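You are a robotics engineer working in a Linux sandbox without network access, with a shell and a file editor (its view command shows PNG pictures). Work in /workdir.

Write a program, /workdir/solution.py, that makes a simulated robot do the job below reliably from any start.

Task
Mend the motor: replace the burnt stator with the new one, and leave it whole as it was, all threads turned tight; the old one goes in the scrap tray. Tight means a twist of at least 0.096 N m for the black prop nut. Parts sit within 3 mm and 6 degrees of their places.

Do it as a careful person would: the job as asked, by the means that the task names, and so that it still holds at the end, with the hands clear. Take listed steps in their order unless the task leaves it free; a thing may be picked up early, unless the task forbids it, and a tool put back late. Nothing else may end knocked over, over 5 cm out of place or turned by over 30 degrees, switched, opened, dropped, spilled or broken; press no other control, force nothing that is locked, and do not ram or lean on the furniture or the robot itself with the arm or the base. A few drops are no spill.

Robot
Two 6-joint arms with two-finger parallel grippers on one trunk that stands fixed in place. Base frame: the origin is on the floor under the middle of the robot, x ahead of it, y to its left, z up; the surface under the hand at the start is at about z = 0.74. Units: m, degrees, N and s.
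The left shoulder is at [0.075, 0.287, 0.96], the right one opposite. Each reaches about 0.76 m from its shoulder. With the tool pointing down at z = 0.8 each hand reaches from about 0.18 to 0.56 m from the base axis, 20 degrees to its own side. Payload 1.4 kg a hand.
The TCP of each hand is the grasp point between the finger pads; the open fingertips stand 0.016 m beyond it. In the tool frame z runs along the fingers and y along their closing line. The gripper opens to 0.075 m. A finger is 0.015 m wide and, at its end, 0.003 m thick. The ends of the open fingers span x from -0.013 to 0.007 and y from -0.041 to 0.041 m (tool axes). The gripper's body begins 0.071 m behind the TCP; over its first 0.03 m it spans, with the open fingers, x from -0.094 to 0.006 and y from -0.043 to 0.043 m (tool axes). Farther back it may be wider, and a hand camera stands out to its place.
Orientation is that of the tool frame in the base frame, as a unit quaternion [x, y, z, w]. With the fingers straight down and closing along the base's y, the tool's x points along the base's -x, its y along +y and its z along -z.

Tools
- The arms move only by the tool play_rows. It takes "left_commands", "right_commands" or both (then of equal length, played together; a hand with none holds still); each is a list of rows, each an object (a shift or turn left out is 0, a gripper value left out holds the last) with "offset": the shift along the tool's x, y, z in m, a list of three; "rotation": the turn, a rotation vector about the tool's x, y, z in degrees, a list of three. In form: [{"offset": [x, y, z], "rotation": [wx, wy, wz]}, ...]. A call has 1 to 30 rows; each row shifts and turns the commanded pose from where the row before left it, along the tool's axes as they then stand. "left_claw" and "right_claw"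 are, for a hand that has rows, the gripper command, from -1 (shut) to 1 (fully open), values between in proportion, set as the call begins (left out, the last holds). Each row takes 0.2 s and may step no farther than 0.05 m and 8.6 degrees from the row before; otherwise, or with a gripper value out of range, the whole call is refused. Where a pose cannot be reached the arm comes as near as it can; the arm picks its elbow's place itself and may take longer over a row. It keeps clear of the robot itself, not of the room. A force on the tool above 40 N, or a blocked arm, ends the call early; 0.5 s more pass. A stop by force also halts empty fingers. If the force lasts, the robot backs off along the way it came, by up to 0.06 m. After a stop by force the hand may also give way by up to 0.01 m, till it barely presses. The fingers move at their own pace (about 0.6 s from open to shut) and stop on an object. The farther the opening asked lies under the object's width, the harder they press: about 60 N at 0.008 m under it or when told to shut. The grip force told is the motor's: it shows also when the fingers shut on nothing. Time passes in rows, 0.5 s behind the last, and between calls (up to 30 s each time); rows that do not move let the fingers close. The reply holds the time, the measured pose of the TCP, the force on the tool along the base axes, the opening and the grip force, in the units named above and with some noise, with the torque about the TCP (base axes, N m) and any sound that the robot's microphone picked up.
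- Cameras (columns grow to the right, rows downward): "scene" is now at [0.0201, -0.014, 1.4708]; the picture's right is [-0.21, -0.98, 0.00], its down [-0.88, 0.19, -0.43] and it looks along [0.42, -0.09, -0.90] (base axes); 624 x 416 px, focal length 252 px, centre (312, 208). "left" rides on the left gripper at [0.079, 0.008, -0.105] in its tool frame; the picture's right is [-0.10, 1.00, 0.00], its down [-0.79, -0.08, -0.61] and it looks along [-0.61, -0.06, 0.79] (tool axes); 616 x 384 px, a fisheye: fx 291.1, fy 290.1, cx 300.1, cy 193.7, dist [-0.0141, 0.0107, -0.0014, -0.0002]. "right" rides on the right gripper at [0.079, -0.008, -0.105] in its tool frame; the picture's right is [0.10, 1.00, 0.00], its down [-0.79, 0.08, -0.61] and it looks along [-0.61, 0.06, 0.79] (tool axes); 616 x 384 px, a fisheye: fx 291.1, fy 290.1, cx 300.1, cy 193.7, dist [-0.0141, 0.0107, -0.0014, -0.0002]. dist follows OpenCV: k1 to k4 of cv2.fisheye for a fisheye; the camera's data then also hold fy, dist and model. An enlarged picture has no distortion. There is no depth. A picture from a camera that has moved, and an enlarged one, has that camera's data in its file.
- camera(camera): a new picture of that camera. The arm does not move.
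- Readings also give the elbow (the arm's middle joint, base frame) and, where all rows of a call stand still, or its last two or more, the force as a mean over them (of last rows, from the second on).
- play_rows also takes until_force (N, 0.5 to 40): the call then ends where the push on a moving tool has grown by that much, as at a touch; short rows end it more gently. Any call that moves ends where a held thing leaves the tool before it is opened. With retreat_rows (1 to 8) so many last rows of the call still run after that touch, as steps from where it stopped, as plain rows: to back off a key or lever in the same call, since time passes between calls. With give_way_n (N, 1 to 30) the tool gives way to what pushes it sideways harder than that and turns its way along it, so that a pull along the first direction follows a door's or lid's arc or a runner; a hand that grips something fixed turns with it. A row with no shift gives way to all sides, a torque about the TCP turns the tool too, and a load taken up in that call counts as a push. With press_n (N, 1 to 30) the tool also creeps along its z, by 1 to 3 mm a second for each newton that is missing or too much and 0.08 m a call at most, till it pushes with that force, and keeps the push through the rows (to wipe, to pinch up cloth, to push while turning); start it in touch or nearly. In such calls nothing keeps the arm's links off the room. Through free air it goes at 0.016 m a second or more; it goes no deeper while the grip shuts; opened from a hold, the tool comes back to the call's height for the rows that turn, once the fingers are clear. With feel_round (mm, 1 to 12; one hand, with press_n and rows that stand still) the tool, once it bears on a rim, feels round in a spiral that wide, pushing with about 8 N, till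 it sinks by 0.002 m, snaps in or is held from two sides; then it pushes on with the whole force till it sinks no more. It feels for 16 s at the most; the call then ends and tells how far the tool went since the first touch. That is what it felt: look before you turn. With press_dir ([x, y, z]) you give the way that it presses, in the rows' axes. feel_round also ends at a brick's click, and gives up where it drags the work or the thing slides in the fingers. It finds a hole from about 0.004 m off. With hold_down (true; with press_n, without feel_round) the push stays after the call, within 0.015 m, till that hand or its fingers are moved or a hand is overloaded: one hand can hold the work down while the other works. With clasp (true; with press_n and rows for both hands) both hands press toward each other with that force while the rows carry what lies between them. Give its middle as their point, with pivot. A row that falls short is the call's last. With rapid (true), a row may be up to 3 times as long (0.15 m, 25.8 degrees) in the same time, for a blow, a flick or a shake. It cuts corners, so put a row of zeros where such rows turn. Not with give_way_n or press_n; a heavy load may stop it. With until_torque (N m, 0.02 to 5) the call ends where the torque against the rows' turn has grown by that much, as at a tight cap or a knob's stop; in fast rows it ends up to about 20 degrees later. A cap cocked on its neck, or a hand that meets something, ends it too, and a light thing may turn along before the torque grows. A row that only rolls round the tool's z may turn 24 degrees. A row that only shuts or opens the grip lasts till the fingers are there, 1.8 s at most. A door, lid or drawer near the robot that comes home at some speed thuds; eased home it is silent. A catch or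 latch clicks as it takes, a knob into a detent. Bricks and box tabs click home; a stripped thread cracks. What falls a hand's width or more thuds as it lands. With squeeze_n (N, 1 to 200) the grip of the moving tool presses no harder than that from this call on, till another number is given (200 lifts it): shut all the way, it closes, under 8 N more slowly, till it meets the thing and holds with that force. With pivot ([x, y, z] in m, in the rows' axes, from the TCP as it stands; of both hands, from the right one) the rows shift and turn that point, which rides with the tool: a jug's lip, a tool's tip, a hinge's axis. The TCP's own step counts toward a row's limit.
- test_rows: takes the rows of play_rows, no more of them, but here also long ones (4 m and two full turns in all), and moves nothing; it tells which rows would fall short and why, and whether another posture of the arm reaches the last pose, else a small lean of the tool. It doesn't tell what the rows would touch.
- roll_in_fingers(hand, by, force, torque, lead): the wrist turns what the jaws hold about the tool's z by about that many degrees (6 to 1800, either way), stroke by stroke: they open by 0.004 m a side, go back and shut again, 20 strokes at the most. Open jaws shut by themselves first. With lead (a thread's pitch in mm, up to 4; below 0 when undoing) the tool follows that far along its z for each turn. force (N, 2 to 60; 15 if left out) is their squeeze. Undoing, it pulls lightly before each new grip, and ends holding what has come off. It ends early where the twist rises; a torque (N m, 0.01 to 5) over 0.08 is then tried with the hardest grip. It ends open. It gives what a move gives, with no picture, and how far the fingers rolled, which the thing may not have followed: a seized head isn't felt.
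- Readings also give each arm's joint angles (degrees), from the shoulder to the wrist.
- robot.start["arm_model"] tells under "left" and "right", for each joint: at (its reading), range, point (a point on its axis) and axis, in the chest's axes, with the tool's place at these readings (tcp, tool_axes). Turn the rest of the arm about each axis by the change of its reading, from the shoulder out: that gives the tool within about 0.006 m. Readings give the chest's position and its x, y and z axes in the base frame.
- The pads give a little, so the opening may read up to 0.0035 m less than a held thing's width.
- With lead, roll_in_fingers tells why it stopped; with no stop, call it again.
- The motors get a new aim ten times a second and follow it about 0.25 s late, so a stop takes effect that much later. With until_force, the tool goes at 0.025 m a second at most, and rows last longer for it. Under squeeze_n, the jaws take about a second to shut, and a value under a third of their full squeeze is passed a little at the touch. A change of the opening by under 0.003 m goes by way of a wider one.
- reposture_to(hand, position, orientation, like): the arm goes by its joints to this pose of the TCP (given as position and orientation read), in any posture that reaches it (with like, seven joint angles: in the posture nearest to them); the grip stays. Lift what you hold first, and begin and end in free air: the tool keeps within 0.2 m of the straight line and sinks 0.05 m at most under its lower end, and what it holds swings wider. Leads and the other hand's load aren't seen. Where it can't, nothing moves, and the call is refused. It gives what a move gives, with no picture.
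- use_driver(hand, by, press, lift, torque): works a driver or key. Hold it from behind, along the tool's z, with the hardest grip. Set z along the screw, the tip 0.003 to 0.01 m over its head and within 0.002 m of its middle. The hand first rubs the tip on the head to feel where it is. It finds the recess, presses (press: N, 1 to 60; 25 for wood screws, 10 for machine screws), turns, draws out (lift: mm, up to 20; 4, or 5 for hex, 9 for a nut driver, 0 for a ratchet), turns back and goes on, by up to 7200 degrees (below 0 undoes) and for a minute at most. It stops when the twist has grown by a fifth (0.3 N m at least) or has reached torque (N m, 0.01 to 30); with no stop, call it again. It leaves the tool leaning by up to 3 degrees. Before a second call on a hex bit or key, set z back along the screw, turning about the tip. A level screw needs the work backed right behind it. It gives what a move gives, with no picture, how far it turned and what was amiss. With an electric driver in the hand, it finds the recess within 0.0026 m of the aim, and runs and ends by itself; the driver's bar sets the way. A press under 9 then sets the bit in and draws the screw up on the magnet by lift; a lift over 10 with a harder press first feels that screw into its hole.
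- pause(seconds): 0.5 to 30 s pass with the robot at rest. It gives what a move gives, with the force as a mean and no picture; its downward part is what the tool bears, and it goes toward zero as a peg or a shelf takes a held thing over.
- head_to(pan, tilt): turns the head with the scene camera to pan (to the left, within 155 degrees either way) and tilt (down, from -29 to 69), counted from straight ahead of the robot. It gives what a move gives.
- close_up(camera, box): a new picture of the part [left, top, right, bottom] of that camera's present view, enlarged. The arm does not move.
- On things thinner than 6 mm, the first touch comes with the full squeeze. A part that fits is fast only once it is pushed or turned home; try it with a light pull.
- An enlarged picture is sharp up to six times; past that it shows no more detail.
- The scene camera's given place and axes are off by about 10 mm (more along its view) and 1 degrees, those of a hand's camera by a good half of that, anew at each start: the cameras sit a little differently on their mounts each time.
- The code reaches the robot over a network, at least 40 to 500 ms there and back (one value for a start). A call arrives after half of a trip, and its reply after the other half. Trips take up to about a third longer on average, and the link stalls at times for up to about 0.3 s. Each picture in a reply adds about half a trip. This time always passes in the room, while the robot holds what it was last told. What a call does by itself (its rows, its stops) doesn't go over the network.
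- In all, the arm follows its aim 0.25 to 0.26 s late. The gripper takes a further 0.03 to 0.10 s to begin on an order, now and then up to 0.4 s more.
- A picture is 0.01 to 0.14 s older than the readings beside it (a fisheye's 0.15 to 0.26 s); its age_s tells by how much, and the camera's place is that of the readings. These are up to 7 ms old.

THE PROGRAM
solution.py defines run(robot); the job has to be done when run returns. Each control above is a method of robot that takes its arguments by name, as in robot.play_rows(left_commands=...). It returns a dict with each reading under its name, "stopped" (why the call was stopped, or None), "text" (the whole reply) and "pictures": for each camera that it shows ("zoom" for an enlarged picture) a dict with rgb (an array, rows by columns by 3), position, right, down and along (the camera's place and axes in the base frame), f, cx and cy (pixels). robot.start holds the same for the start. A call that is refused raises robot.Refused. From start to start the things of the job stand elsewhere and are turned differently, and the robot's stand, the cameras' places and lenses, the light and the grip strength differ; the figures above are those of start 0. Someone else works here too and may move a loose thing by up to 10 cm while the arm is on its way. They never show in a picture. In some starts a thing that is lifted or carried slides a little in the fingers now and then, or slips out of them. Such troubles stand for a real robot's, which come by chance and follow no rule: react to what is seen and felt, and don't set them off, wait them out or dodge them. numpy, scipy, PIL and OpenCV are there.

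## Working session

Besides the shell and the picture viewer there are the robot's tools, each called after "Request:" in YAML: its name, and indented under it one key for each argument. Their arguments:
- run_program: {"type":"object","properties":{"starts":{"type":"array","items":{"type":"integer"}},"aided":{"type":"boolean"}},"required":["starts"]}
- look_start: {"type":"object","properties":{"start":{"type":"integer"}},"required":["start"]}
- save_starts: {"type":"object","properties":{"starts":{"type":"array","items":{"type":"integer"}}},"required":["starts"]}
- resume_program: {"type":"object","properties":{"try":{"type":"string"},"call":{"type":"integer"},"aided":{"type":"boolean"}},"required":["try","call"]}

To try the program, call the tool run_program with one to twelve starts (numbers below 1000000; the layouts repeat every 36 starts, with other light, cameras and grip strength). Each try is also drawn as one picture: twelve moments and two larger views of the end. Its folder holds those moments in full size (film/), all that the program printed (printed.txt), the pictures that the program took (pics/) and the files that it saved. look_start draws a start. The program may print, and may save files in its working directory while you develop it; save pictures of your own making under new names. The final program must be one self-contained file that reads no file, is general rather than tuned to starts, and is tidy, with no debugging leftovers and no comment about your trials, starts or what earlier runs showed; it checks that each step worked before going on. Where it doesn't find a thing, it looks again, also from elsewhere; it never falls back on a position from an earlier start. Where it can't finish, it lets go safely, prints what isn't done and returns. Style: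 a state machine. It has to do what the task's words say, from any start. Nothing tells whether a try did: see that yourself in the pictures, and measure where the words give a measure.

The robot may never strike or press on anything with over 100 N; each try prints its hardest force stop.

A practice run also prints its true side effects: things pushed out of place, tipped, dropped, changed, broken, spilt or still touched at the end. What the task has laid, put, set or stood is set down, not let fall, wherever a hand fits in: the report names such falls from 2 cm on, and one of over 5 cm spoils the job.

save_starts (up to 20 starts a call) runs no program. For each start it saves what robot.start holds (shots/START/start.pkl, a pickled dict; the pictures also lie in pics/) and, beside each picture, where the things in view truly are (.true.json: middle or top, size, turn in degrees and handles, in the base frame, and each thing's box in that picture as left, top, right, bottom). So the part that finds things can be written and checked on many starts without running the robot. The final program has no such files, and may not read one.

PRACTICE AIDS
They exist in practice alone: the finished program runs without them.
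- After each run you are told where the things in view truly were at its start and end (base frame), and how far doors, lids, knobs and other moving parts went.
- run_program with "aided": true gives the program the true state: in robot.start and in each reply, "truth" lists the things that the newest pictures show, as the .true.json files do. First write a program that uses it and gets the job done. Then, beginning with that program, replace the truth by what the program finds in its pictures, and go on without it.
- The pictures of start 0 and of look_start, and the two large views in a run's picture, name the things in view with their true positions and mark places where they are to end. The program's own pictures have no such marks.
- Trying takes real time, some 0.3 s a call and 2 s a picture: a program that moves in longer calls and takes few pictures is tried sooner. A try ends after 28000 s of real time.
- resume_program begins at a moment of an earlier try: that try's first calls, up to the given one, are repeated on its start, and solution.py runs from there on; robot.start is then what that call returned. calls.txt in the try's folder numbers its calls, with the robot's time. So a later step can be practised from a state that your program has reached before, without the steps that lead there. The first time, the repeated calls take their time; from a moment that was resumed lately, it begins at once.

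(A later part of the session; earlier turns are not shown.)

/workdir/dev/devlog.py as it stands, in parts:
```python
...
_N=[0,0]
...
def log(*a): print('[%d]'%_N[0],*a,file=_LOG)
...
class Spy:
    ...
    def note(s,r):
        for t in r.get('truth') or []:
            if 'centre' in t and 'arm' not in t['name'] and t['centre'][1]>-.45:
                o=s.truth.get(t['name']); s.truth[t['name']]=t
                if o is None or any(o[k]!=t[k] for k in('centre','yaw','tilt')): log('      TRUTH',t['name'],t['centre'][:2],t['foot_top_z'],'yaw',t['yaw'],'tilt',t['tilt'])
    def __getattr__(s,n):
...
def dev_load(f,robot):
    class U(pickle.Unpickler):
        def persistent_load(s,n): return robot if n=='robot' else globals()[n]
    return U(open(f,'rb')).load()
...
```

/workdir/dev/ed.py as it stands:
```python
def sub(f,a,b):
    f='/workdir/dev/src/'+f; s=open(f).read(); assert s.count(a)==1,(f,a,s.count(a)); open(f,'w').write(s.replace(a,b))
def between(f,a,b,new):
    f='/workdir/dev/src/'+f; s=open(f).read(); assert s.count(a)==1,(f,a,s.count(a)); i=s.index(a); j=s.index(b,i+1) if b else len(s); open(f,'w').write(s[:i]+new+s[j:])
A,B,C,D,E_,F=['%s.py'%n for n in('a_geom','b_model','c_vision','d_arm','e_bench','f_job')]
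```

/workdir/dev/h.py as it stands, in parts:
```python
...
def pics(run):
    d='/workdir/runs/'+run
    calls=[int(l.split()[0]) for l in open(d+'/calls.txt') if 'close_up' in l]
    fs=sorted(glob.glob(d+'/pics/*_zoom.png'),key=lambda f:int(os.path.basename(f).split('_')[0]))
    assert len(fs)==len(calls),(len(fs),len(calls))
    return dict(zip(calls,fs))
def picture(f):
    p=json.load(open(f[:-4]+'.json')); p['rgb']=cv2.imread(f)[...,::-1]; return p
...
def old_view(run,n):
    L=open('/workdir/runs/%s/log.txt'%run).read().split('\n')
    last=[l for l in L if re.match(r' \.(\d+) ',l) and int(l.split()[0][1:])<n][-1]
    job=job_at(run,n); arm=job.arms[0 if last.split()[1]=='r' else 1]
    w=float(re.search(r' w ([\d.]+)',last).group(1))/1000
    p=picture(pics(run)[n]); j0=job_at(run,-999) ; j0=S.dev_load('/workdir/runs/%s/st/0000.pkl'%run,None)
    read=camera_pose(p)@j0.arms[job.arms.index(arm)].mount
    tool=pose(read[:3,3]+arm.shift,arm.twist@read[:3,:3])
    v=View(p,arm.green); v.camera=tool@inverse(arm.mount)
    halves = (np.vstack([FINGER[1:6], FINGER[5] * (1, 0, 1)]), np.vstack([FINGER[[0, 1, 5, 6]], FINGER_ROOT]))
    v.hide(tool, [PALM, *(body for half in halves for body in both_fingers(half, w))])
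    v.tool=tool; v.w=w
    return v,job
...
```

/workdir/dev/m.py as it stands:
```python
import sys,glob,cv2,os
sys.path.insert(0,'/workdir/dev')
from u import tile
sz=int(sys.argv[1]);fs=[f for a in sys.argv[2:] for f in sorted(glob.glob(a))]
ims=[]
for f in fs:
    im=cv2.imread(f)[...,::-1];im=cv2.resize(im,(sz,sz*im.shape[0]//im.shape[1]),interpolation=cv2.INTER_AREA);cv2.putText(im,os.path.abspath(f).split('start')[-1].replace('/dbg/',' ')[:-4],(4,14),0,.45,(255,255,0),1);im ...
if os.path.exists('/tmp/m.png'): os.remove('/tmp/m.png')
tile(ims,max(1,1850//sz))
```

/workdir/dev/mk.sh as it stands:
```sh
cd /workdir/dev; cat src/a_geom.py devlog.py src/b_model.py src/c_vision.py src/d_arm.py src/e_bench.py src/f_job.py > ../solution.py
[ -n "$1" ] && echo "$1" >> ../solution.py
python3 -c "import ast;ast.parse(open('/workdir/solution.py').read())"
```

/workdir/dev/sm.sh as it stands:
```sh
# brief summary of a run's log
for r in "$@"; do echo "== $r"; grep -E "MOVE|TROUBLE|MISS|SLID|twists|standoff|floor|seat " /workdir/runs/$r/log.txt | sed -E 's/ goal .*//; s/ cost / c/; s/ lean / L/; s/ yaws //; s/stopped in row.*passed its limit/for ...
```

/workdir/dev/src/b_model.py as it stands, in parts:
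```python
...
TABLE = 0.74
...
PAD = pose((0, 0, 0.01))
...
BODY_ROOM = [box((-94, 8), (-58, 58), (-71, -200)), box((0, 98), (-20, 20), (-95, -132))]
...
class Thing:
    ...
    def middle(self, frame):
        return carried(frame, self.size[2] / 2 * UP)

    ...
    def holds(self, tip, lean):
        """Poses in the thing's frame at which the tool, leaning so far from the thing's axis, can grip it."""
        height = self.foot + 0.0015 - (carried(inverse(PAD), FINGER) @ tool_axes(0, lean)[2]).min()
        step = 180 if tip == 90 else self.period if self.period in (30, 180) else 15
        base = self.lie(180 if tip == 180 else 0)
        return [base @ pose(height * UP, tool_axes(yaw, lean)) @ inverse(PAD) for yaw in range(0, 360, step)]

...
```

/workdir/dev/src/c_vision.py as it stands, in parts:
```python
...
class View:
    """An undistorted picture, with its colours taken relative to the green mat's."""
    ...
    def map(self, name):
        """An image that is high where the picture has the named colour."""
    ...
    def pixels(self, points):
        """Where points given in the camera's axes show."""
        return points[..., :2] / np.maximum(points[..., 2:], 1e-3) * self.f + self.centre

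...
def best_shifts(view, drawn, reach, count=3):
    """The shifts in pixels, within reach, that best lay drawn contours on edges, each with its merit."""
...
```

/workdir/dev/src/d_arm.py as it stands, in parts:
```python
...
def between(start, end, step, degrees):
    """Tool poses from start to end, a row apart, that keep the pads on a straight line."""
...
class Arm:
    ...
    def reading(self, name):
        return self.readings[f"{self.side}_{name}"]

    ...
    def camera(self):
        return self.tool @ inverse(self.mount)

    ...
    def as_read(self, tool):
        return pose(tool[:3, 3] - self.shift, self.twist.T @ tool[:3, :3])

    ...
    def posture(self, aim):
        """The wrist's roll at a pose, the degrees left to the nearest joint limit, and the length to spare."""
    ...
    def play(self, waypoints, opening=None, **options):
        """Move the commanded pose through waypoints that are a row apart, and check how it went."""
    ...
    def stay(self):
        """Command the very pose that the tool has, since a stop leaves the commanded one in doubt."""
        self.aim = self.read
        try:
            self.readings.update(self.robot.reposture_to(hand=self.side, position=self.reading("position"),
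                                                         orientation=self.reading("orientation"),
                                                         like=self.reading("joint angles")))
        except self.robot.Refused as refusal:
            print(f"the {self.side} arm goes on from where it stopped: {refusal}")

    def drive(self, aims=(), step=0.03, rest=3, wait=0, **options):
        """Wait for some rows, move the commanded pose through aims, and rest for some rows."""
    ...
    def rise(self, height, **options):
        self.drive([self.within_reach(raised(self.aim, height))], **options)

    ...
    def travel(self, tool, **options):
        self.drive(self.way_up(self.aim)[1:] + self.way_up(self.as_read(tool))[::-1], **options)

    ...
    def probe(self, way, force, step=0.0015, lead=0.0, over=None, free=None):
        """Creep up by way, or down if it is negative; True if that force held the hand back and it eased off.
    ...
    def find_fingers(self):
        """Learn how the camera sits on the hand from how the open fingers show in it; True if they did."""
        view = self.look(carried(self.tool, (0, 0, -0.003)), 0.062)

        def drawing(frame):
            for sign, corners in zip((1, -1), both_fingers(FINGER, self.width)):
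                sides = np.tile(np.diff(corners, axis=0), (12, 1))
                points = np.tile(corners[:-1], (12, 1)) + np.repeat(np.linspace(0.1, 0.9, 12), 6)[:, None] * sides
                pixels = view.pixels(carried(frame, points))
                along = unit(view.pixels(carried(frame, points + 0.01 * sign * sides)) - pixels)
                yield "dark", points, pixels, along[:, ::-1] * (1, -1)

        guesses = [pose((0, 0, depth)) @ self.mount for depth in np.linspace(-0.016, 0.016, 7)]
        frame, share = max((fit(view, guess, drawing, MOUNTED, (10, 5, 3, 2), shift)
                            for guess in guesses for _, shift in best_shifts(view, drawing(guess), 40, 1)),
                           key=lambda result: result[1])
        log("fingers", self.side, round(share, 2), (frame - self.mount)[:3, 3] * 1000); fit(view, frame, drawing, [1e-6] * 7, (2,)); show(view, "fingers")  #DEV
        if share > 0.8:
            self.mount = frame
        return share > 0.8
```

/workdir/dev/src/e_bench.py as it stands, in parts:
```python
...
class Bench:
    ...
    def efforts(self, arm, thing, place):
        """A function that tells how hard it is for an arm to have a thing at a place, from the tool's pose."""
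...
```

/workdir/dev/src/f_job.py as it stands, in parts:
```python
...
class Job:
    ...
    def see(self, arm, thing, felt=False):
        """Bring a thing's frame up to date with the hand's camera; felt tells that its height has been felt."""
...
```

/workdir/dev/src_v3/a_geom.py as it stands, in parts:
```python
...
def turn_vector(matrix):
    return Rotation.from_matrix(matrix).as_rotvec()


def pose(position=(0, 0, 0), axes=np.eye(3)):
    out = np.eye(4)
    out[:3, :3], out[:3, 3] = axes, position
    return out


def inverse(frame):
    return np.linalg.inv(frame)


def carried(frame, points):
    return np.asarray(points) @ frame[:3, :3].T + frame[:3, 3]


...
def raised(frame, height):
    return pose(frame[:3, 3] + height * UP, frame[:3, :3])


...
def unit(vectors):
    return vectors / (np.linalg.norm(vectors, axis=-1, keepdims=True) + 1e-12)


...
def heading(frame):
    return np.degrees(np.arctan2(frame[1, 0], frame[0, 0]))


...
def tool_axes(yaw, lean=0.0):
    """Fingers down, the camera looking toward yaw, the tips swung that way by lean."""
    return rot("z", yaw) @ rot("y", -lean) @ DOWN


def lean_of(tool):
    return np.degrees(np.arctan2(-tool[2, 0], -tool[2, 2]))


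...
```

Request:
run_program:
  starts: [26,35,82,97,105,78,84,80,90,74]
  aided: true

```text
start 26: the program ran to its end; ended at 1191 s after 714 calls; force stops 0; side effects: none; picture: runs/038_start26/film.png
truly, at the start (base frame, m): motor test stand middle [0.394, -0.062, 0.798], turned 178.0 degrees; stator middle [0.272, -0.119, 0.748], turned -82.0 degrees; motor bell middle [0.394, -0.062, 0.805], turned 178.0 degrees; long propeller middle [0.394, -0.062, 0.821], turned -92.0 degrees; orange collar middle [0.394, -0.062, 0.83], turned 178.0 degrees; black prop nut middle [0.394, -0.062, 0.841], turned 178.0 degrees; red spinner middle [0.394, -0.062, 0.858], turned 178.0 degrees; burnt stator middle [0.394, -0.062, 0.794], turned 178.0 degrees; scrap top [0.518, 0.055, 0.744], turned -135.0 degrees; motor leaflet middle [0.579, -0.235, 0.873], turned -143.0 degrees; scrap tray middle [0.518, 0.055, 0.752], turned -135.0 degrees; red motor arm middle [0.304, -0.505, 0.76], turned -45.0 degrees
truly, at the end (base frame, m): motor test stand middle [0.396, -0.065, 0.798], turned -180.0 degrees; stator middle [0.396, -0.065, 0.794], turned -30.0 degrees; motor bell middle [0.396, -0.065, 0.805], turned -180.0 degrees; long propeller middle [0.396, -0.065, 0.821], turned -90.0 degrees; orange collar middle [0.396, -0.065, 0.83], turned -180.0 degrees; black prop nut middle [0.396, -0.065, 0.841], turned -98.0 degrees; red spinner middle [0.396, -0.065, 0.858], turned 178.0 degrees; burnt stator middle [0.518, 0.054, 0.752], turned -179.0 degrees; scrap top [0.518, 0.055, 0.744], turned -135.0 degrees; red motor arm middle [0.304, -0.505, 0.76], turned -45.0 degrees; silver motor arm middle [0.261, -0.549, 0.76], turned -45.0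 degrees; silver motor arm middle [0.217, -0.593, 0.76], turned -45.0 degrees; red motor arm middle [0.173, -0.637, 0.76], turned -45.0 degrees; blue flight controller middle [0.403, -0.612, 0.744], turned -135.0 degrees; green canopy middle [0.354, -0.676, 0.75], turned -135.0 degrees; motor leaflet middle [0.579, -0.235, 0.873], turned -143.0 degrees
The motor is mended, and the burnt stator lies in the scrap tray.

start 35: the program ran to its end; ended at 600 s after 313 calls; force stops 0; side effects: none; picture: runs/038_start35/film.png
truly, at the start (base frame, m): motor test stand middle [0.403, -0.187, 0.798], turned -162.0 degrees; stator middle [0.356, 0.016, 0.748], turned -52.0 degrees; motor bell middle [0.403, -0.187, 0.805], turned -162.0 degrees; long propeller middle [0.403, -0.187, 0.821], turned -72.0 degrees; orange collar middle [0.403, -0.187, 0.83], turned -162.0 degrees; black prop nut middle [0.403, -0.187, 0.841], turned -162.0 degrees; red spinner middle [0.403, -0.187, 0.858], turned -162.0 degrees; burnt stator middle [0.403, -0.187, 0.794], turned -162.0 degrees; scrap top [0.483, 0.019, 0.744], turned -135.0 degrees; motor leaflet middle [0.616, -0.32, 0.873], turned -122.0 degrees; red motor arm middle [0.269, -0.54, 0.76], turned -45.0 degrees; scrap tray middle [0.483, 0.019, 0.752], turned -135.0 degrees; silver motor arm middle [0.225, -0.584, 0.76], turned -45.0 degrees
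truly, at the end (base frame, m): motor test stand middle [0.403, -0.187, 0.798], turned -162.0 degrees; stator middle [0.356, 0.016, 0.748], turned -52.0 degrees; motor bell middle [0.289, -0.245, 0.751], turned -166.0 degrees; long propeller middle [0.33, -0.116, 0.745], turned -51.0 degrees; orange collar middle [0.28, -0.325, 0.744], turned 135.0 degrees; black prop nut middle [0.306, -0.068, 0.746], turned -90.0 degrees; red spinner middle [0.334, -0.306, 0.75], turned 179.0 degrees; burnt stator middle [0.404, -0.187, 0.794], turned -145.0 degrees; scrap top [0.483, 0.019, 0.744], turned -135.0 degrees; scrap tray middle [0.483, 0.019, 0.752], turned -135.0 degrees; red motor arm middle [0.269, -0.54, 0.76], turned -45.0 degrees; silver motor arm middle [0.225, -0.584, 0.76], turned -45.0 degrees; silver motor arm middle [0.181, -0.628, 0.76], turned -45.0 degrees; blue flight controller middle [0.368, -0.648, 0.744], turned -135.0 degrees; red motor arm middle [0.137, -0.672, 0.76], turned -45.0 degrees; green canopy middle [0.318, -0.711, 0.75], turned -135.0 degrees
pick_up: the burnt stator is no longer in the fingers
look_at_shaft: the burnt stator doesn't show where it was
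pick_up: the burnt stator doesn't lie the way it seemed to
pick_up: the burnt stator doesn't show where it was
pick_up: the burnt stator doesn't show where it was
pick_up: the burnt stator doesn't show where it was
pick_up: the burnt stator doesn't show where it was
pick_up: the burnt stator doesn't show where it was

start 82: the program ran to its end; ended at 1274 s after 786 calls; force stops 0; side effects: none; picture: runs/038_start82/film.png
truly, at the start (base frame, m): motor test stand middle [0.386, -0.17, 0.798], turned -177.0 degrees; stator middle [0.187, -0.264, 0.748], turned -74.0 degrees; motor bell middle [0.386, -0.17, 0.805], turned -177.0 degrees; long propeller middle [0.386, -0.17, 0.821], turned -87.0 degrees; orange collar middle [0.386, -0.17, 0.83], turned -177.0 degrees; black prop nut middle [0.386, -0.17, 0.841], turned -177.0 degrees; red spinner middle [0.386, -0.17, 0.858], turned -177.0 degrees; burnt stator middle [0.386, -0.17, 0.794], turned -177.0 degrees; scrap top [0.483, 0.019, 0.744], turned -135.0 degrees; motor leaflet middle [0.535, -0.345, 0.873], turned -134.0 degrees; scrap tray middle [0.483, 0.019, 0.752], turned -135.0 degrees; red motor arm middle [0.269, -0.54, 0.76], turned -45.0 degrees; silver motor arm middle [0.225, -0.584, 0.76], turned -45.0 degrees; blue flight controller middle [0.368, -0.648, 0.744], turned -135.0 degrees
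truly, at the end (base frame, m): motor test stand middle [0.386, -0.17, 0.798], turned -177.0 degrees; stator middle [0.386, -0.17, 0.794], turned -57.0 degrees; motor bell middle [0.386, -0.17, 0.805], turned -177.0 degrees; long propeller middle [0.386, -0.17, 0.821], turned -86.0 degrees; orange collar middle [0.385, -0.17, 0.83], turned -176.0 degrees; black prop nut middle [0.386, -0.17, 0.841], turned -75.0 degrees; red spinner middle [0.386, -0.17, 0.858], turned -178.0 degrees; burnt stator middle [0.483, 0.017, 0.752], turned -136.0 degrees; scrap top [0.483, 0.019, 0.744], turned -135.0 degrees; red motor arm middle [0.269, -0.54, 0.76], turned -45.0 degrees; silver motor arm middle [0.225, -0.584, 0.76], turned -45.0 degrees; silver motor arm middle [0.181, -0.628, 0.76], turned -45.0 degrees; motor leaflet middle [0.535, -0.345, 0.873], turned -134.0 degrees; blue flight controller middle [0.368, -0.648, 0.744], turned -135.0 degrees; red motor arm middle [0.138, -0.672, 0.76], turned -45.0 degrees; green canopy middle [0.318, -0.711, 0.75], turned -135.0 degrees
lay_down: the right arm stopped: the pose is out of reach
The motor is mended, and the burnt stator lies in the scrap tray.

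start 97: the program ran to its end; ended at 1355 s after 674 calls; force stops 0; side effects: none; picture: runs/038_start97/film.png
truly, at the start (base frame, m): motor test stand middle [0.407, 0.06, 0.798], turned -74.0 degrees; stator middle [0.369, 0.311, 0.748], turned -113.0 degrees; motor bell middle [0.407, 0.06, 0.805], turned -74.0 degrees; long propeller middle [0.407, 0.06, 0.821], turned 16.0 degrees; black prop nut middle [0.407, 0.06, 0.841], turned -74.0 degrees; red spinner middle [0.407, 0.06, 0.858], turned -74.0 degrees; burnt stator middle [0.407, 0.06, 0.794], turned -74.0 degrees; scrap top [0.225, 0.181, 0.744], turned -141.0 degrees; scrap tray middle [0.225, 0.181, 0.752], turned -141.0 degrees; red motor arm middle [0.522, -0.192, 0.76], turned 0.0 degrees; motor leaflet middle [0.647, 0.209, 0.873], turned -107.0 degrees; silver motor arm middle [0.522, -0.254, 0.76], turned 0.0 degrees
truly, at the end (base frame, m): motor test stand middle [0.407, 0.06, 0.798], turned -74.0 degrees; stator middle [0.407, 0.06, 0.794], turned 166.0 degrees; motor bell middle [0.407, 0.06, 0.805], turned -74.0 degrees; long propeller middle [0.407, 0.06, 0.821], turned 15.0 degrees; orange collar middle [0.407, 0.06, 0.83], turned -73.0 degrees; black prop nut middle [0.407, 0.06, 0.841], turned 15.0 degrees; red spinner middle [0.407, 0.06, 0.858], turned -74.0 degrees; burnt stator middle [0.219, 0.19, 0.752], turned 8.0 degrees; scrap top [0.225, 0.181, 0.744], turned -141.0 degrees; scrap tray middle [0.225, 0.181, 0.752], turned -141.0 degrees; red motor arm middle [0.522, -0.378, 0.76], turned 0.0 degrees; silver motor arm middle [0.522, -0.316, 0.76], turned 0.0 degrees
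The motor is mended, and the burnt stator lies in the scrap tray.

start 105: the program ran to its end; ended at 643 s after 344 calls; force stops 0; side effects: none; picture: runs/038_start105/film.png
truly, at the start (base frame, m): motor test stand middle [0.445, -0.113, 0.798], turned -110.0 degrees; stator middle [0.7, -0.057, 0.748], turned 149.0 degrees; motor bell middle [0.445, -0.113, 0.805], turned -110.0 degrees; long propeller middle [0.445, -0.113, 0.821], turned -20.0 degrees; orange collar middle [0.445, -0.113, 0.83], turned -110.0 degrees; black prop nut middle [0.445, -0.113, 0.841], turned -110.0 degrees; red spinner middle [0.445, -0.113, 0.858], turned -110.0 degrees; burnt stator middle [0.445, -0.113, 0.794], turned -110.0 degrees; scrap top [0.66, 0.055, 0.744], turned -135.0 degrees
truly, at the end (base frame, m): motor test stand middle [0.446, -0.114, 0.798], turned -109.0 degrees; stator middle [0.7, -0.057, 0.748], turned 149.0 degrees; motor bell middle [0.48, -0.243, 0.751], turned -163.0 degrees; long propeller middle [0.382, -0.242, 0.745], turned -129.0 degrees; orange collar middle [0.384, -0.307, 0.744], turned 136.0 degrees; black prop nut middle [0.425, -0.343, 0.746], turned -85.0 degrees; red spinner middle [0.336, -0.141, 0.75], turned -30.0 degrees; burnt stator middle [0.658, 0.06, 0.752], turned -30.0 degrees; scrap top [0.66, 0.055, 0.744], turned -135.0 degrees; silver motor arm middle [0.402, -0.549, 0.76], turned -45.0 degrees; silver motor arm middle [0.358, -0.593, 0.76], turned -45.0 degrees; red motor arm middle [0.446, -0.505, 0.76], turned -45.0 degrees; red motor arm middle [0.314, -0.637, 0.76], turned -45.0 degrees
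choose: no way was found to move the new stator
choose: no way was found to move the new stator
choose: no way was found to move the new stator
choose: no way was found to move the new stator
choose: no way was found to move the new stator
choose: no way was found to move the new stator
choose: no way was found to move the new stator
choose: no way was found to move the new stator

start 78: the program ran to its end; ended at 1177 s after 669 calls; force stops 0; side effects: none; picture: runs/038_start78/film.png
truly, at the start (base frame, m): motor test stand middle [0.475, -0.212, 0.798], turned -173.0 degrees; stator middle [0.519, 0.037, 0.748], turned -133.0 degrees; motor bell middle [0.475, -0.212, 0.805], turned -173.0 degrees; long propeller middle [0.475, -0.212, 0.821], turned -83.0 degrees; orange collar middle [0.475, -0.212, 0.83], turned -173.0 degrees; black prop nut middle [0.475, -0.212, 0.841], turned -173.0 degrees; red spinner middle [0.475, -0.212, 0.858], turned -173.0 degrees; burnt stator middle [0.475, -0.212, 0.794], turned -173.0 degrees; scrap top [0.608, -0.047, 0.744], turned -170.0 degrees; red motor arm middle [0.41, -0.47, 0.76], turned -45.0 degrees; silver motor arm middle [0.367, -0.514, 0.76], turned -45.0 degrees; silver motor arm middle [0.323, -0.557, 0.76], turned -45.0 degrees; red motor arm middle [0.279, -0.601, 0.76], turned -45.0 degrees
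truly, at the end (base frame, m): motor test stand middle [0.475, -0.212, 0.798], turned -173.0 degrees; stator middle [0.475, -0.212, 0.794], turned -113.0 degrees; motor bell middle [0.476, -0.212, 0.805], turned -173.0 degrees; long propeller middle [0.476, -0.212, 0.821], turned -83.0 degrees; orange collar middle [0.476, -0.212, 0.83], turned -173.0 degrees; black prop nut middle [0.31, -0.228, 0.752], turned -178.0 degrees; red spinner middle [0.421, -0.037, 0.75], turned 143.0 degrees; burnt stator middle [0.601, -0.051, 0.752], turned -139.0 degrees; scrap top [0.608, -0.047, 0.744], turned -170.0 degrees; red motor arm middle [0.41, -0.47, 0.76], turned -45.0 degrees; silver motor arm middle [0.367, -0.514, 0.76], turned -45.0 degrees; silver motor arm middle [0.323, -0.557, 0.76], turned -45.0 degrees; scrap tray middle [0.608, -0.047, 0.752], turned -170.0 degrees; red motor arm middle [0.279, -0.601, 0.76], turned -45.0 degrees; blue flight controller middle [0.509, -0.577, 0.744], turned -135.0 degrees; motor leaflet middle [0.72, -0.312, 0.873], turned -137.0 degrees
put_on: the prop nut is no longer in the fingers
pick_up: the prop nut doesn't lie the way it seemed to
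pick_up: the fingers shut to 0.0 mm, which is not the prop nut's width
pick_up: the prop nut doesn't lie the way it seemed to
pick_up: the prop nut doesn't lie the way it seemed to
pick_up: the prop nut doesn't lie the way it seemed to
pick_up: the prop nut doesn't show where it was
pick_up: the prop nut doesn't show where it was

start 84: the program ran to its end; ended at 1260 s after 742 calls; force stops 0; side effects: none; picture: runs/038_start84/film.png
truly, at the start (base frame, m): motor test stand middle [0.428, 0.034, 0.798], turned -137.0 degrees; stator middle [0.665, 0.037, 0.748], turned -81.0 degrees; motor bell middle [0.428, 0.034, 0.805], turned -137.0 degrees; long propeller middle [0.428, 0.034, 0.821], turned -47.0 degrees; orange collar middle [0.428, 0.034, 0.83], turned -137.0 degrees; black prop nut middle [0.428, 0.034, 0.841], turned -137.0 degrees; red spinner middle [0.428, 0.034, 0.858], turned -137.0 degrees; burnt stator middle [0.428, 0.034, 0.794], turned -137.0 degrees; scrap top [0.589, 0.196, 0.744], turned -135.0 degrees; scrap tray middle [0.589, 0.196, 0.752], turned -135.0 degrees; red motor arm middle [0.375, -0.364, 0.76], turned -45.0 degrees; silver motor arm middle [0.331, -0.408, 0.76], turned -45.0 degrees
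truly, at the end (base frame, m): motor test stand middle [0.428, 0.034, 0.798], turned -137.0 degrees; stator middle [0.428, 0.034, 0.794], turned -47.0 degrees; motor bell middle [0.429, 0.034, 0.805], turned -136.0 degrees; long propeller middle [0.428, 0.034, 0.821], turned -47.0 degrees; orange collar middle [0.428, 0.034, 0.83], turned -134.0 degrees; black prop nut middle [0.428, 0.034, 0.841], turned -106.0 degrees; red spinner middle [0.428, 0.034, 0.858], turned -138.0 degrees; burnt stator middle [0.583, 0.196, 0.752], turned -90.0 degrees; scrap top [0.589, 0.196, 0.744], turned -135.0 degrees; silver motor arm middle [0.287, -0.451, 0.76], turned -45.0 degrees; red motor arm middle [0.243, -0.495, 0.76], turned -45.0 degrees; silver motor arm middle [0.331, -0.408, 0.76], turned -45.0 degrees; red motor arm middle [0.375, -0.364, 0.76], turned -45.0 degrees; green canopy middle [0.424, -0.535, 0.75], turned -135.0 degrees; green power board middle [0.364, -0.595, 0.748], turned -135.0 degrees; blue flight controller middle [0.474, -0.471, 0.744], turned -135.0 degrees
The motor is mended, and the burnt stator lies in the scrap tray.

start 80: the program ran to its end; ended at 1369 s after 764 calls; force stops 0; side effects: none; picture: runs/038_start80/film.png
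truly, at the start (base frame, m): motor test stand middle [0.428, -0.083, 0.798], turned -136.0 degrees; stator middle [0.51, 0.033, 0.748], turned 61.0 degrees; motor bell middle [0.428, -0.083, 0.805], turned -136.0 degrees; long propeller middle [0.428, -0.083, 0.821], turned -46.0 degrees; orange collar middle [0.428, -0.083, 0.83], turned -136.0 degrees; black prop nut middle [0.428, -0.083, 0.841], turned -136.0 degrees; red spinner middle [0.428, -0.083, 0.858], turned -136.0 degrees; burnt stator middle [0.428, -0.083, 0.794], turned -136.0 degrees; scrap top [0.624, 0.09, 0.744], turned -135.0 degrees; red motor arm middle [0.41, -0.47, 0.76], turned -45.0 degrees; scrap tray middle [0.624, 0.09, 0.752], turned -135.0 degrees
truly, at the end (base frame, m): motor test stand middle [0.428, -0.083, 0.798], turned -136.0 degrees; stator middle [0.428, -0.083, 0.794], turned 44.0 degrees; motor bell middle [0.428, -0.083, 0.805], turned -136.0 degrees; long propeller middle [0.428, -0.083, 0.821], turned -46.0 degrees; orange collar middle [0.428, -0.084, 0.83], turned -135.0 degrees; black prop nut middle [0.428, -0.083, 0.841], turned -98.0 degrees; red spinner middle [0.428, -0.083, 0.858], turned -138.0 degrees; burnt stator middle [0.626, 0.088, 0.752], turned -76.0 degrees; scrap top [0.625, 0.09, 0.744], turned -135.0 degrees; silver motor arm middle [0.367, -0.514, 0.76], turned -45.0 degrees; silver motor arm middle [0.323, -0.557, 0.76], turned -45.0 degrees; red motor arm middle [0.41, -0.47, 0.76], turned -45.0 degrees; red motor arm middle [0.279, -0.601, 0.76], turned -45.0 degrees; green canopy middle [0.46, -0.641, 0.75], turned -135.0 degrees; blue flight controller middle [0.509, -0.577, 0.744], turned -135.0 degrees; green power board middle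 [0.4, -0.701, 0.748], turned -135.0 degrees
The motor is mended, and the burnt stator lies in the scrap tray.

start 90: the program ran to its end; ended at 135 s after 89 calls; force stops 0; side effects: none; picture: runs/038_start90/film.png
truly, at the start (base frame, m): motor test stand middle [0.411, -0.035, 0.798], turned 169.0 degrees; stator middle [0.246, -0.109, 0.748], turned 23.0 degrees; motor bell middle [0.411, -0.035, 0.805], turned 169.0 degrees; long propeller middle [0.411, -0.035, 0.821], turned -101.0 degrees; orange collar middle [0.411, -0.035, 0.83], turned 169.0 degrees; black prop nut middle [0.411, -0.035, 0.841], turned 169.0 degrees; red spinner middle [0.411, -0.035, 0.858], turned 169.0 degrees; burnt stator middle [0.411, -0.035, 0.794], turned 169.0 degrees; scrap top [0.518, 0.125, 0.744], turned -135.0 degrees; motor leaflet middle [0.559, -0.243, 0.873], turned -129.0 degrees; scrap tray middle [0.518, 0.125, 0.752], turned -135.0 degrees; red motor arm middle [0.304, -0.434, 0.76], turned -45.0 degrees
truly, at the end (base frame, m): motor test stand middle [0.411, -0.035, 0.798], turned 169.0 degrees; stator middle [0.246, -0.109, 0.748], turned 23.0 degrees; motor bell middle [0.411, -0.035, 0.805], turned 169.0 degrees; long propeller middle [0.411, -0.035, 0.821], turned -101.0 degrees; orange collar middle [0.411, -0.035, 0.83], turned 169.0 degrees; black prop nut middle [0.411, -0.035, 0.841], turned 169.0 degrees; red spinner middle [0.411, -0.035, 0.858], turned 169.0 degrees; burnt stator middle [0.411, -0.035, 0.794], turned 169.0 degrees; scrap top [0.518, 0.125, 0.744], turned -135.0 degrees; motor leaflet middle [0.559, -0.243, 0.873], turned -129.0 degrees; scrap tray middle [0.518, 0.125, 0.752], turned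 -135.0 degrees; red motor arm middle [0.304, -0.434, 0.76], turned -45.0 degrees; silver motor arm middle [0.261, -0.478, 0.76], turned -45.0 degrees
choose: the right fingers don't show clearly in their camera
choose: the right fingers don't show clearly in their camera
choose: the right fingers don't show clearly in their camera
choose: the right fingers don't show clearly in their camera
choose: the right fingers don't show clearly in their camera
choose: the right fingers don't show clearly in their camera
choose: the right fingers don't show clearly in their camera
choose: the right fingers don't show clearly in their camera

start 74: the program ran to its end; ended at 1321 s after 747 calls; force stops 0; side effects: none; picture: runs/038_start74/film.png
truly, at the start (base frame, m): motor test stand middle [0.346, -0.153, 0.798], turned -146.0 degrees; stator middle [0.533, 0.093, 0.748], turned -51.0 degrees; motor bell middle [0.346, -0.153, 0.805], turned -146.0 degrees; long propeller middle [0.346, -0.153, 0.821], turned -56.0 degrees; orange collar middle [0.346, -0.153, 0.83], turned -146.0 degrees; black prop nut middle [0.346, -0.153, 0.841], turned -146.0 degrees; red spinner middle [0.346, -0.153, 0.858], turned -146.0 degrees; burnt stator middle [0.346, -0.153, 0.794], turned -146.0 degrees; scrap top [0.474, -0.011, 0.744], turned -100.0 degrees; red motor arm middle [0.34, -0.47, 0.76], turned -45.0 degrees; scrap tray middle [0.474, -0.011, 0.752], turned -100.0 degrees; silver motor arm middle [0.296, -0.514, 0.76], turned -45.0 degrees; motor leaflet middle [0.603, -0.252, 0.873], turned -142.0 degrees; silver motor arm middle [0.252, -0.557, 0.76], turned -45.0 degrees; blue flight controller middle [0.439, -0.577, 0.744], turned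 -135.0 degrees; red motor arm middle [0.208, -0.601, 0.76], turned -45.0 degrees
truly, at the end (base frame, m): motor test stand middle [0.346, -0.154, 0.798], turned -146.0 degrees; stator middle [0.346, -0.154, 0.794], turned -26.0 degrees; motor bell middle [0.346, -0.154, 0.805], turned -145.0 degrees; long propeller middle [0.346, -0.154, 0.821], turned -56.0 degrees; orange collar middle [0.346, -0.154, 0.83], turned -146.0 degrees; black prop nut middle [0.346, -0.154, 0.841], turned -58.0 degrees; red spinner middle [0.346, -0.154, 0.858], turned -146.0 degrees; burnt stator middle [0.472, -0.013, 0.752], turned -145.0 degrees; scrap top [0.475, -0.01, 0.744], turned -100.0 degrees; silver motor arm middle [0.296, -0.514, 0.76], turned -45.0 degrees; red motor arm middle [0.34, -0.47, 0.76], turned -45.0 degrees; silver motor arm middle [0.252, -0.557, 0.76], turned -45.0 degrees; red motor arm middle [0.208, -0.601, 0.76], turned -45.0 degrees; blue flight controller middle [0.439, -0.577, 0.744], turned -135.0 degrees; green canopy middle [0.389, -0.641, 0.75], turned -135.0 degrees; green power board middle [0.329, -0.701, 0.748], turned -135.0 degrees
The motor is mended, and the burnt stator lies in the scrap tray.
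```

```bash
cd /workdir; grep fingers runs/038_start90/log.txt | grep -v TROUBLE | head -6; grep -h "\] fingers" runs/03[248]_*/log.txt | grep -v start90 | awk '{print $4}' | sort | uniq -c | tr '\n' ';'; cd dev; python3 m.py 480 '../runs/038_start90/dbg/00*_fingers.jpg' '../runs/038_start74/dbg/006_fingers.jpg'
```

```text
[6] fingers right 0.56 [-9.792   5.8896 14.0469]
[9] fingers right 0.58 [-10.1326   5.896   11.9847]
[12] fingers right 0.48 [-9.5264  7.0355 -3.6959]
[17] fingers right 0.47 [-9.4556  7.083  -3.9487]
[20] fingers right 0.56 [-9.9519  5.9027 13.1289]
[23] fingers right 0.62 [-10.0191   5.8568  12.6083]
      5 0.47;      2 0.48;      1 0.49;      1 0.55;      5 0.56;      1 0.57;      2 0.58;      2 0.59;      2 0.61;      3 0.62;      1 0.89;      2 0.91;      2 0.92;      1 0.93;      2 0.94;      5 0.95;      4 0.96;      1 0.97;     11 0.98;      6 0.99;      3 1.0;
```

View /tmp/m.png

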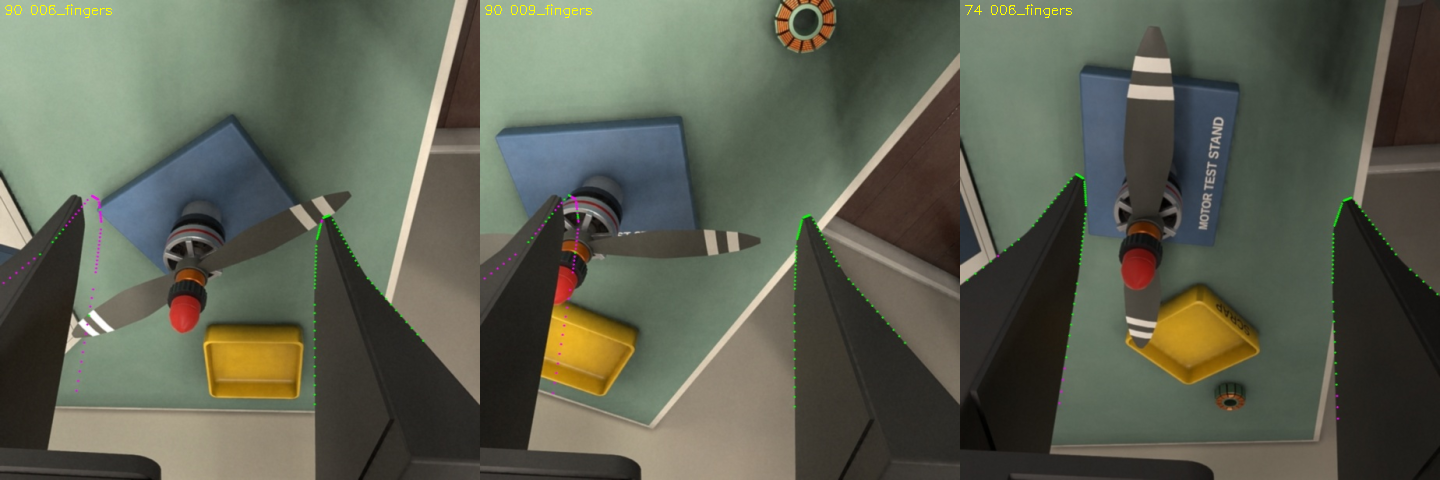

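```bash
cd /workdir/dev && cat > e1.py <<'E'
from ed import *
sub(D,"np.linspace(-0.016, 0.016, 7)]","np.linspace(-0.028, 0.028, 15)]\n        reach = 0.18 * view.f")
sub(D,"best_shifts(view, drawing(guess), 40, 1)","best_shifts(view, drawing(guess), reach, 2)")
E
./py e1.py; sh mk.sh 'DEV_TROUBLES=8'; cat > q4.py <<'E'
from h import *
import time
from multiprocessing import Pool
cv2.setNumThreads(1)
S.show=lambda *a:None
def one(d):
    run=os.path.basename(d); out=[]
    try: P=pics(run); job=S.dev_load(d+'/st/0000.pkl',None)
    except Exception as e: return []
    for l in [l for l in open(d+'/log.txt') if '] fingers' in l][:3]:
        n=int(l[1:l.index(']')]); side=l.split()[2]; job=S.dev_load(d+'/st/0000.pkl',None); arm=job.arms[side=='left']
        p=picture(P[n]); arm.look=lambda *a:View(p,View(picture(P[n-1])).green); got=[]; S.log=lambda *a:got.append(a)
        t=time.time(); arm.find_fingers(); out.append('%s %s was %s now %s %s %.1fs'%(run[4:],side[0],l.split()[3],got[0][2],got[0][3].round(0),time.time()-t))
    return out
R=sum(Pool(2).map(one,sorted(glob.glob('/workdir/runs/03[28]_*')+glob.glob('/workdir/runs/02[78]_*'))),[])
for i in range(0,len(R),2): print(' | '.join(R[i:i+2]))
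E
./py q4.py
```

```text
start37 r was 1.0 now 1.0 [-3. -1. -1.] 0.3s | start37 l was 0.98 now 0.98 [  1.   1. -10.] 0.3s
start39 r was 0.95 now 0.95 [2. 2. 3.] 0.3s | start46 r was 0.96 now 0.96 [ 2.  4. -4.] 0.3s
start48 l was 0.97 now 0.97 [-0. -1. -1.] 0.3s | start61 l was 0.98 now 0.98 [-3. -2. -5.] 0.3s
start64 r was 0.87 now 0.88 [ 2. -0. -3.] 0.3s | start69 r was 0.99 now 0.99 [1. 1. 3.] 0.3s
start69 l was 0.98 now 0.98 [ 1.  4. -0.] 0.4s | start9 r was 1.0 now 1.0 [-6.  2. -1.] 0.3s
start36 r was 0.92 now 0.92 [ 4.  4. -3.] 0.3s | start36 l was 0.87 now 0.87 [-3. -5. -9.] 0.3s
start38 r was 0.96 now 0.96 [-1. -1.  3.] 0.3s | start38 l was 0.97 now 0.97 [1. 6. 3.] 0.3s
start39 r was 0.96 now 0.96 [2. 2. 3.] 0.3s | start39 l was 0.99 now 0.99 [ 4.  7. -7.] 0.3s
start40 r was 0.99 now 0.99 [-2.  0.  4.] 0.3s | start40 r was 0.99 now 0.99 [-2.  0.  4.] 0.3s
start40 r was 0.92 now 0.93 [-2.  0.  4.] 0.3s | start41 r was 0.99 now 0.99 [-0. -9. -1.] 0.3s
start42 r was 0.99 now 0.99 [-6. -1. -3.] 0.3s | start43 r was 0.91 now 0.91 [ 4. -4.  3.] 0.3s
start47 r was 0.94 now 0.94 [  3.  -4. -10.] 0.4s | start49 r was 0.95 now 0.95 [  1.  -4. -15.] 0.4s
start51 r was 0.98 now 0.98 [-0. -4. -8.] 0.4s | start51 l was 0.96 now 0.96 [ 3. -3. -4.] 0.4s
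start52 r was 1.0 now 1.0 [-3. -6. -9.] 0.4s | start69 r was 0.99 now 0.99 [1. 1. 3.] 0.4s
start69 l was 0.89 now 0.89 [ 1.  4. -0.] 0.4s | start19 r was 0.99 now 0.99 [ 2. -2.  4.] 0.3s
start19 l was 0.96 now 0.96 [1. 4. 2.] 0.3s | start20 r was 0.94 now 0.95 [ 2. -4. -2.] 0.3s
start21 r was 0.98 now 0.99 [-3.  4.  1.] 0.3s | start23 r was 0.98 now 0.98 [-1. -0. -4.] 0.2s
start24 r was 0.98 now 0.98 [-4.  1. 10.] 0.3s | start26 r was 0.98 now 0.98 [2. 3. 5.] 0.3s
start26 l was 0.89 now 0.89 [-2. -2.  8.] 0.3s | start27 r was 0.96 now 0.96 [ 5.  0. 11.] 0.3s
start39 r was 0.96 now 0.96 [2. 2. 3.] 0.3s | start39 l was 0.98 now 0.98 [ 4.  7. -7.] 0.3s
start40 r was 0.94 now 0.94 [-2. -0.  4.] 0.3s | start40 l was 0.98 now 0.98 [  4.   4. -13.] 0.3s
start42 r was 0.99 now 0.99 [-6. -1. -3.] 0.3s | start42 l was 0.95 now 0.95 [-3. -9.  2.] 0.3s
start105 r was 1.0 now 1.0 [ -1.   2. -12.] 0.3s | start105 l was 0.98 now 0.98 [-1. -3. -9.] 0.3s
start26 r was 0.99 now 0.99 [2. 3. 5.] 0.3s | start35 r was 0.95 now 0.95 [ 7. -5.  4.] 0.3s
start35 l was 0.91 now 0.91 [ -6.   2. -11.] 0.3s | start74 r was 0.95 now 0.95 [ 4.  2. -8.] 0.3s
start74 l was 0.97 now 0.97 [-4. -6. -3.] 0.3s | start78 r was 0.93 now 0.93 [ 6. -1. -1.] 0.3s
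start78 l was 0.98 now 0.98 [ 1. -7. 11.] 0.3s | start80 r was 0.91 now 0.91 [6. 2. 3.] 0.3s
start80 l was 0.95 now 0.95 [-4.  0. -7.] 0.3s | start82 r was 0.98 now 0.98 [-2.  3. -9.] 0.2s
start84 l was 0.99 now 0.99 [ 3.  3. -5.] 0.2s | start90 r was 0.56 now 0.98 [-12.   6.   3.] 0.3s
start90 r was 0.58 now 0.96 [-12.   6.   3.] 0.2s | start90 r was 0.48 now 0.88 [-12.   6.   3.] 0.3s
start97 l was 0.92 now 0.92 [-5.  1. -7.] 0.3s
```

```bash
cd /workdir/dev && cat > q5.py <<'E'
from h import *
for run in ('038_start105','028_start69','038_start84'):
    fs=sorted(glob.glob('/workdir/runs/%s/st/*.pkl'%run))
    for f in fs:
        job=S.dev_load(f,None); b=job.bench
        if b.scrapped and job.dev_state=='choose': break
    print(run,b.new.frame[:3,3],heading(b.new.frame),b.stand.frame[:3,3])
    for arm in job.arms:
        print(arm.side,'shift',(arm.shift*1000).round(),'twist',np.degrees(turn_vector(arm.twist)).round(1))
        eff=b.efforts(arm,b.new,b.new.frame)
        for lean in (40,46,49,52,55):
            h=max(b.new.holds(0,lean),key=lambda h:arm.posture(arm.as_read(b.new.frame@h))[2]); t=b.new.frame@h
            print('  ',lean,np.round(arm.posture(arm.as_read(t)),4),'lifted %.4f'%arm.posture(arm.as_read(raised(t,.033)))[2],'body',round(1000*(carried(t,np.vstack(BODY_ROOM))[:,2].min()-TABLE)),'eff %.1f'%eff(t))
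E
./py q5.py; sh sm.sh 038_start105 028_start69 | grep -E "==|stator" | cut -c1-150 | uniq
```

```text
038_start105 [ 0.7338 -0.0565  0.74  ] 6.474799883007997 [ 0.4723 -0.1133  0.74  ]
right shift [27. -3. -2.] twist [-0.9  0.7 -2.1]
   40 [-10.9414  11.7624  -0.0285] lifted -0.0302 body 28 eff inf
   46 [-10.295   11.7624  -0.0068] lifted -0.0076 body 13 eff inf
   49 [-9.9061 24.667   0.0033] lifted 0.0029 body 6 eff inf
   52 [-9.4727 37.2966  0.0128] lifted 0.0130 body -2 eff inf
   55 [-8.9947 40.816   0.0216] lifted 0.0225 body -9 eff inf
left shift [27. 10. -1.] twist [0.3 1.3 3.6]
   40 [ 1.9086 11.7624 -0.0754] lifted -0.0768 body 28 eff inf
   46 [ 1.7269 11.7624 -0.0534] lifted -0.0540 body 13 eff inf
   49 [ 1.6241 11.7624 -0.0432] lifted -0.0433 body 6 eff inf
   52 [ 1.5135 11.7624 -0.0336] lifted -0.0331 body -2 eff inf
   55 [ 1.3954 11.7624 -0.0246] lifted -0.0236 body -9 eff inf
028_start69 [ 0.4278 -0.1125  0.786 ] -50.810146855749295 [ 0.4278 -0.1125  0.74  ]
right shift [-16.  -1.  -2.] twist [-1.2  0.6 -3.4]
== 038_start105
[260] MOVE burnt stator right c9.45 L10[10, 45]; floor 2.0;
[296] MOVE burnt stator left c5.01 L46[-75, -30];
[301] MOVE burnt stator left c3.46 L43[-75, -30]; floor -0.1; floor 2.8;
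[337] TROUBLE no way was found to move the new stator;
[338] TROUBLE no way was found to move the new stator;
[339] TROUBLE no way was found to move the new stator;
[340] TROUBLE no way was found to move the new stator;
[341] TROUBLE no way was found to move the new stator;
[342] TROUBLE no way was found to move the new stator;
[343] TROUBLE no way was found to move the new stator;
[344] TROUBLE no way was found to move the new stator;
== 028_start69
[276] MOVE burnt stator right c5.95 L15[9, 0]; floor 1.9;
[305] MOVE burnt stator left c2.67 L35[-30, -17];
[310] MOVE burnt stator left c2.98 L40[-30, -17]; floor -0.5; floor 1.5;
[349] MOVE new stator right c7.73 L49[31, 0]; floor 0.3; SLID; floor 4.7;
[393] MOVE new stator right c0.29 L15[31, 9]; floor -0.6; seat 0.6; standoff -0.0 yaw -120.1;Traceback (most recent call last):
  File "/workdir/dev/q5.py", line 13, in <module>
    print('  ',lean,np.round(arm.posture(arm.as_read(t)),4),'lifted %.4f'%arm.posture(arm.as_read(raised(t,.033)))[2],'body',round(1000*(carried(t,np.vstack(BODY_ROOM))[:,2].min()-TABLE)),'eff %.1f'%eff(t))
                                                                                                                                                                                                       ~~~^^^
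  File "/workdir/solution.py", line 1201, in effort
    known[key] = strain if strain == np.inf else strain + crowding(tool)
                                                          ~~~~~~~~^^^^^^
  File "/workdir/solution.py", line 1195, in crowding
    + 0.7 * sum(distance(tool, other) < 0.03 and angle(tool, other) < 20 for other in arm.shunned))
                                                                                      ^^^^^^^^^^^
AttributeError: 'Arm' object has no attribute 'shunned'
```

```bash
cd /workdir/dev && ls ../runs/038_start105/st | tail -12 | tr '\n' ' '; cat > x7.py <<'E'
def run(robot):
    robot=Spy(robot)
    job=dev_load('/workdir/runs/038_start105/st/0337.pkl',robot); _N[0]=337
    arm=job.arms[0]; b=job.bench
    for L in (30,49,53,57,62):
        t=pose((0.6,-0.08,TABLE+0.06),tool_axes(22,L))@inverse(PAD)
        if L==30: arm.travel(t,opening=0.05)
        else: arm.drive([arm.as_read(t)])
        ok=arm.probe(-0.08,3,0.003,0.01)
        print(L,'lean %.1f'%lean_of(arm.tool),ok,'tips %.1f'%(1000*(arm.tips-TABLE)),'body %.1f'%(1000*(carried(arm.tool,np.vstack(BODY_ROOM))[:,2].min()-TABLE)),'T',arm.reading('wrist_torque'))
        if L==57:
            other=job.arms[1]; 
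            r=robot.close_up(camera='scene',box=[int(v) for v in np.r_[job.head.pixels(carried(inverse(job.head.camera),t[:3,3]))-60,job.head.pixels(carried(inverse(job.head.camera),t[:3,3]))+60]])
        arm.rise(0.04)
    h=max(b.new.holds(0,49),key=lambda h:arm.posture(arm.as_read(b.new.frame@h))[2])
    arm.travel(raised(b.new.frame@h,0.05)); job.see(arm,b.new)
    print(b.new.frame[:3,3],arm.posture(arm.as_read(b.new.frame@h)),lean_of(arm.tool))
E
sh mk.sh "$(cat x7.py)"
```

```text
0300.pkl 0301.pkl 0316.pkl 0334.pkl 0337.pkl 0338.pkl 0339.pkl 0340.pkl 0341.pkl 0342.pkl 0343.pkl 0344.pkl 
```

Request:
resume_program:
  try: "038_start105"
  call: 337
  aided: true

```text
start 105: the program ran to its end; ended at 748 s after 73 calls; force stops 0; side effects: none; picture: runs/039_start105/film.png
truly, at the start (base frame, m): motor test stand middle [0.445, -0.113, 0.798], turned -110.0 degrees; stator middle [0.7, -0.057, 0.748], turned 149.0 degrees; motor bell middle [0.445, -0.113, 0.805], turned -110.0 degrees; long propeller middle [0.445, -0.113, 0.821], turned -20.0 degrees; orange collar middle [0.445, -0.113, 0.83], turned -110.0 degrees; black prop nut middle [0.445, -0.113, 0.841], turned -110.0 degrees; red spinner middle [0.445, -0.113, 0.858], turned -110.0 degrees; burnt stator middle [0.445, -0.113, 0.794], turned -110.0 degrees; scrap top [0.66, 0.055, 0.744], turned -135.0 degrees
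truly, at the end (base frame, m): motor test stand middle [0.446, -0.114, 0.798], turned -109.0 degrees; stator middle [0.7, -0.057, 0.748], turned 149.0 degrees; motor bell middle [0.48, -0.243, 0.751], turned -163.0 degrees; long propeller middle [0.382, -0.242, 0.745], turned -129.0 degrees; red spinner middle [0.336, -0.141, 0.75], turned -30.0 degrees; burnt stator middle [0.658, 0.06, 0.752], turned -30.0 degrees; scrap top [0.66, 0.055, 0.744], turned -135.0 degrees; scrap tray middle [0.66, 0.055, 0.752], turned -135.0 degrees; motor leaflet middle [0.767, -0.258, 0.873], turned -126.0 degrees
30 lean 29.8 True tips 2.2 body 53.2 T [-0.01, 0.06, -0.01]
49 lean 48.6 True tips 2.7 body 7.6 T [-0.26, 0.01, -0.18]
53 lean 52.5 True tips 10.3 body 5.5 T [-0.3, 0.63, -0.04]
57 lean 56.3 True tips 21.3 body 7.0 T [-0.42, 0.91, -0.03]
62 lean 61.3 True tips 36.2 body 9.4 T [-0.43, 0.97, 0.0]
[ 0.7284 -0.0581  0.7452] (np.float64(-16.78306556149741), np.float64(22.748987161541805), np.float64(0.0023696254598130073)) 52.479402417501085
```

```bash
cd /workdir/dev && cat > x7.py <<'E'
def run(robot):
    robot=Spy(robot)
    job=dev_load('/workdir/runs/032_start42/st/0304.pkl',robot)
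    _,arm,thing,_,goal=job.move
    def rep():
        r=robot.camera(camera='right')
        t=[t for t in r['truth'] if t['name']=='burnt stator']
        e=(np.r_[t[0]['centre'][:2],np.mean(t[0]['foot_top_z'])]-thing.middle(arm.load))*1000
        return 'sp %.1f q3 %.0f lag %s err %s'%(1000*arm.posture(arm.read)[2],arm.reading('joint angles')[3],((arm.read-arm.aim)[:3,3]*1000).round().astype(int),e.round().astype(int))
    a=arm.as_read(raised(goal,0.09)@arm.hold)
    arm.travel(raised(goal,0.09)@arm.hold)
    inward=unit((arm.shoulder-a)[:3,3]*(1,1,0))
    def go(s):
        global A
        b=a
        for _ in range(4): b=pose((s/1000-arm.posture(b)[2])*inward)@b
        out=[]
        for k in range(2):
            try: arm.play(between(arm.aim,b,.03,8)+[b]*3)
            except Trouble as e: out.append(str(e)[20:70])
            out.append(rep())
        print(s,' || '.join(out))
    for s in (25,16,11,8,6,4,2,4,8,16,30,4,30): go(s)
E
sh mk.sh "$(cat x7.py)"
```

```text
(no output)
```

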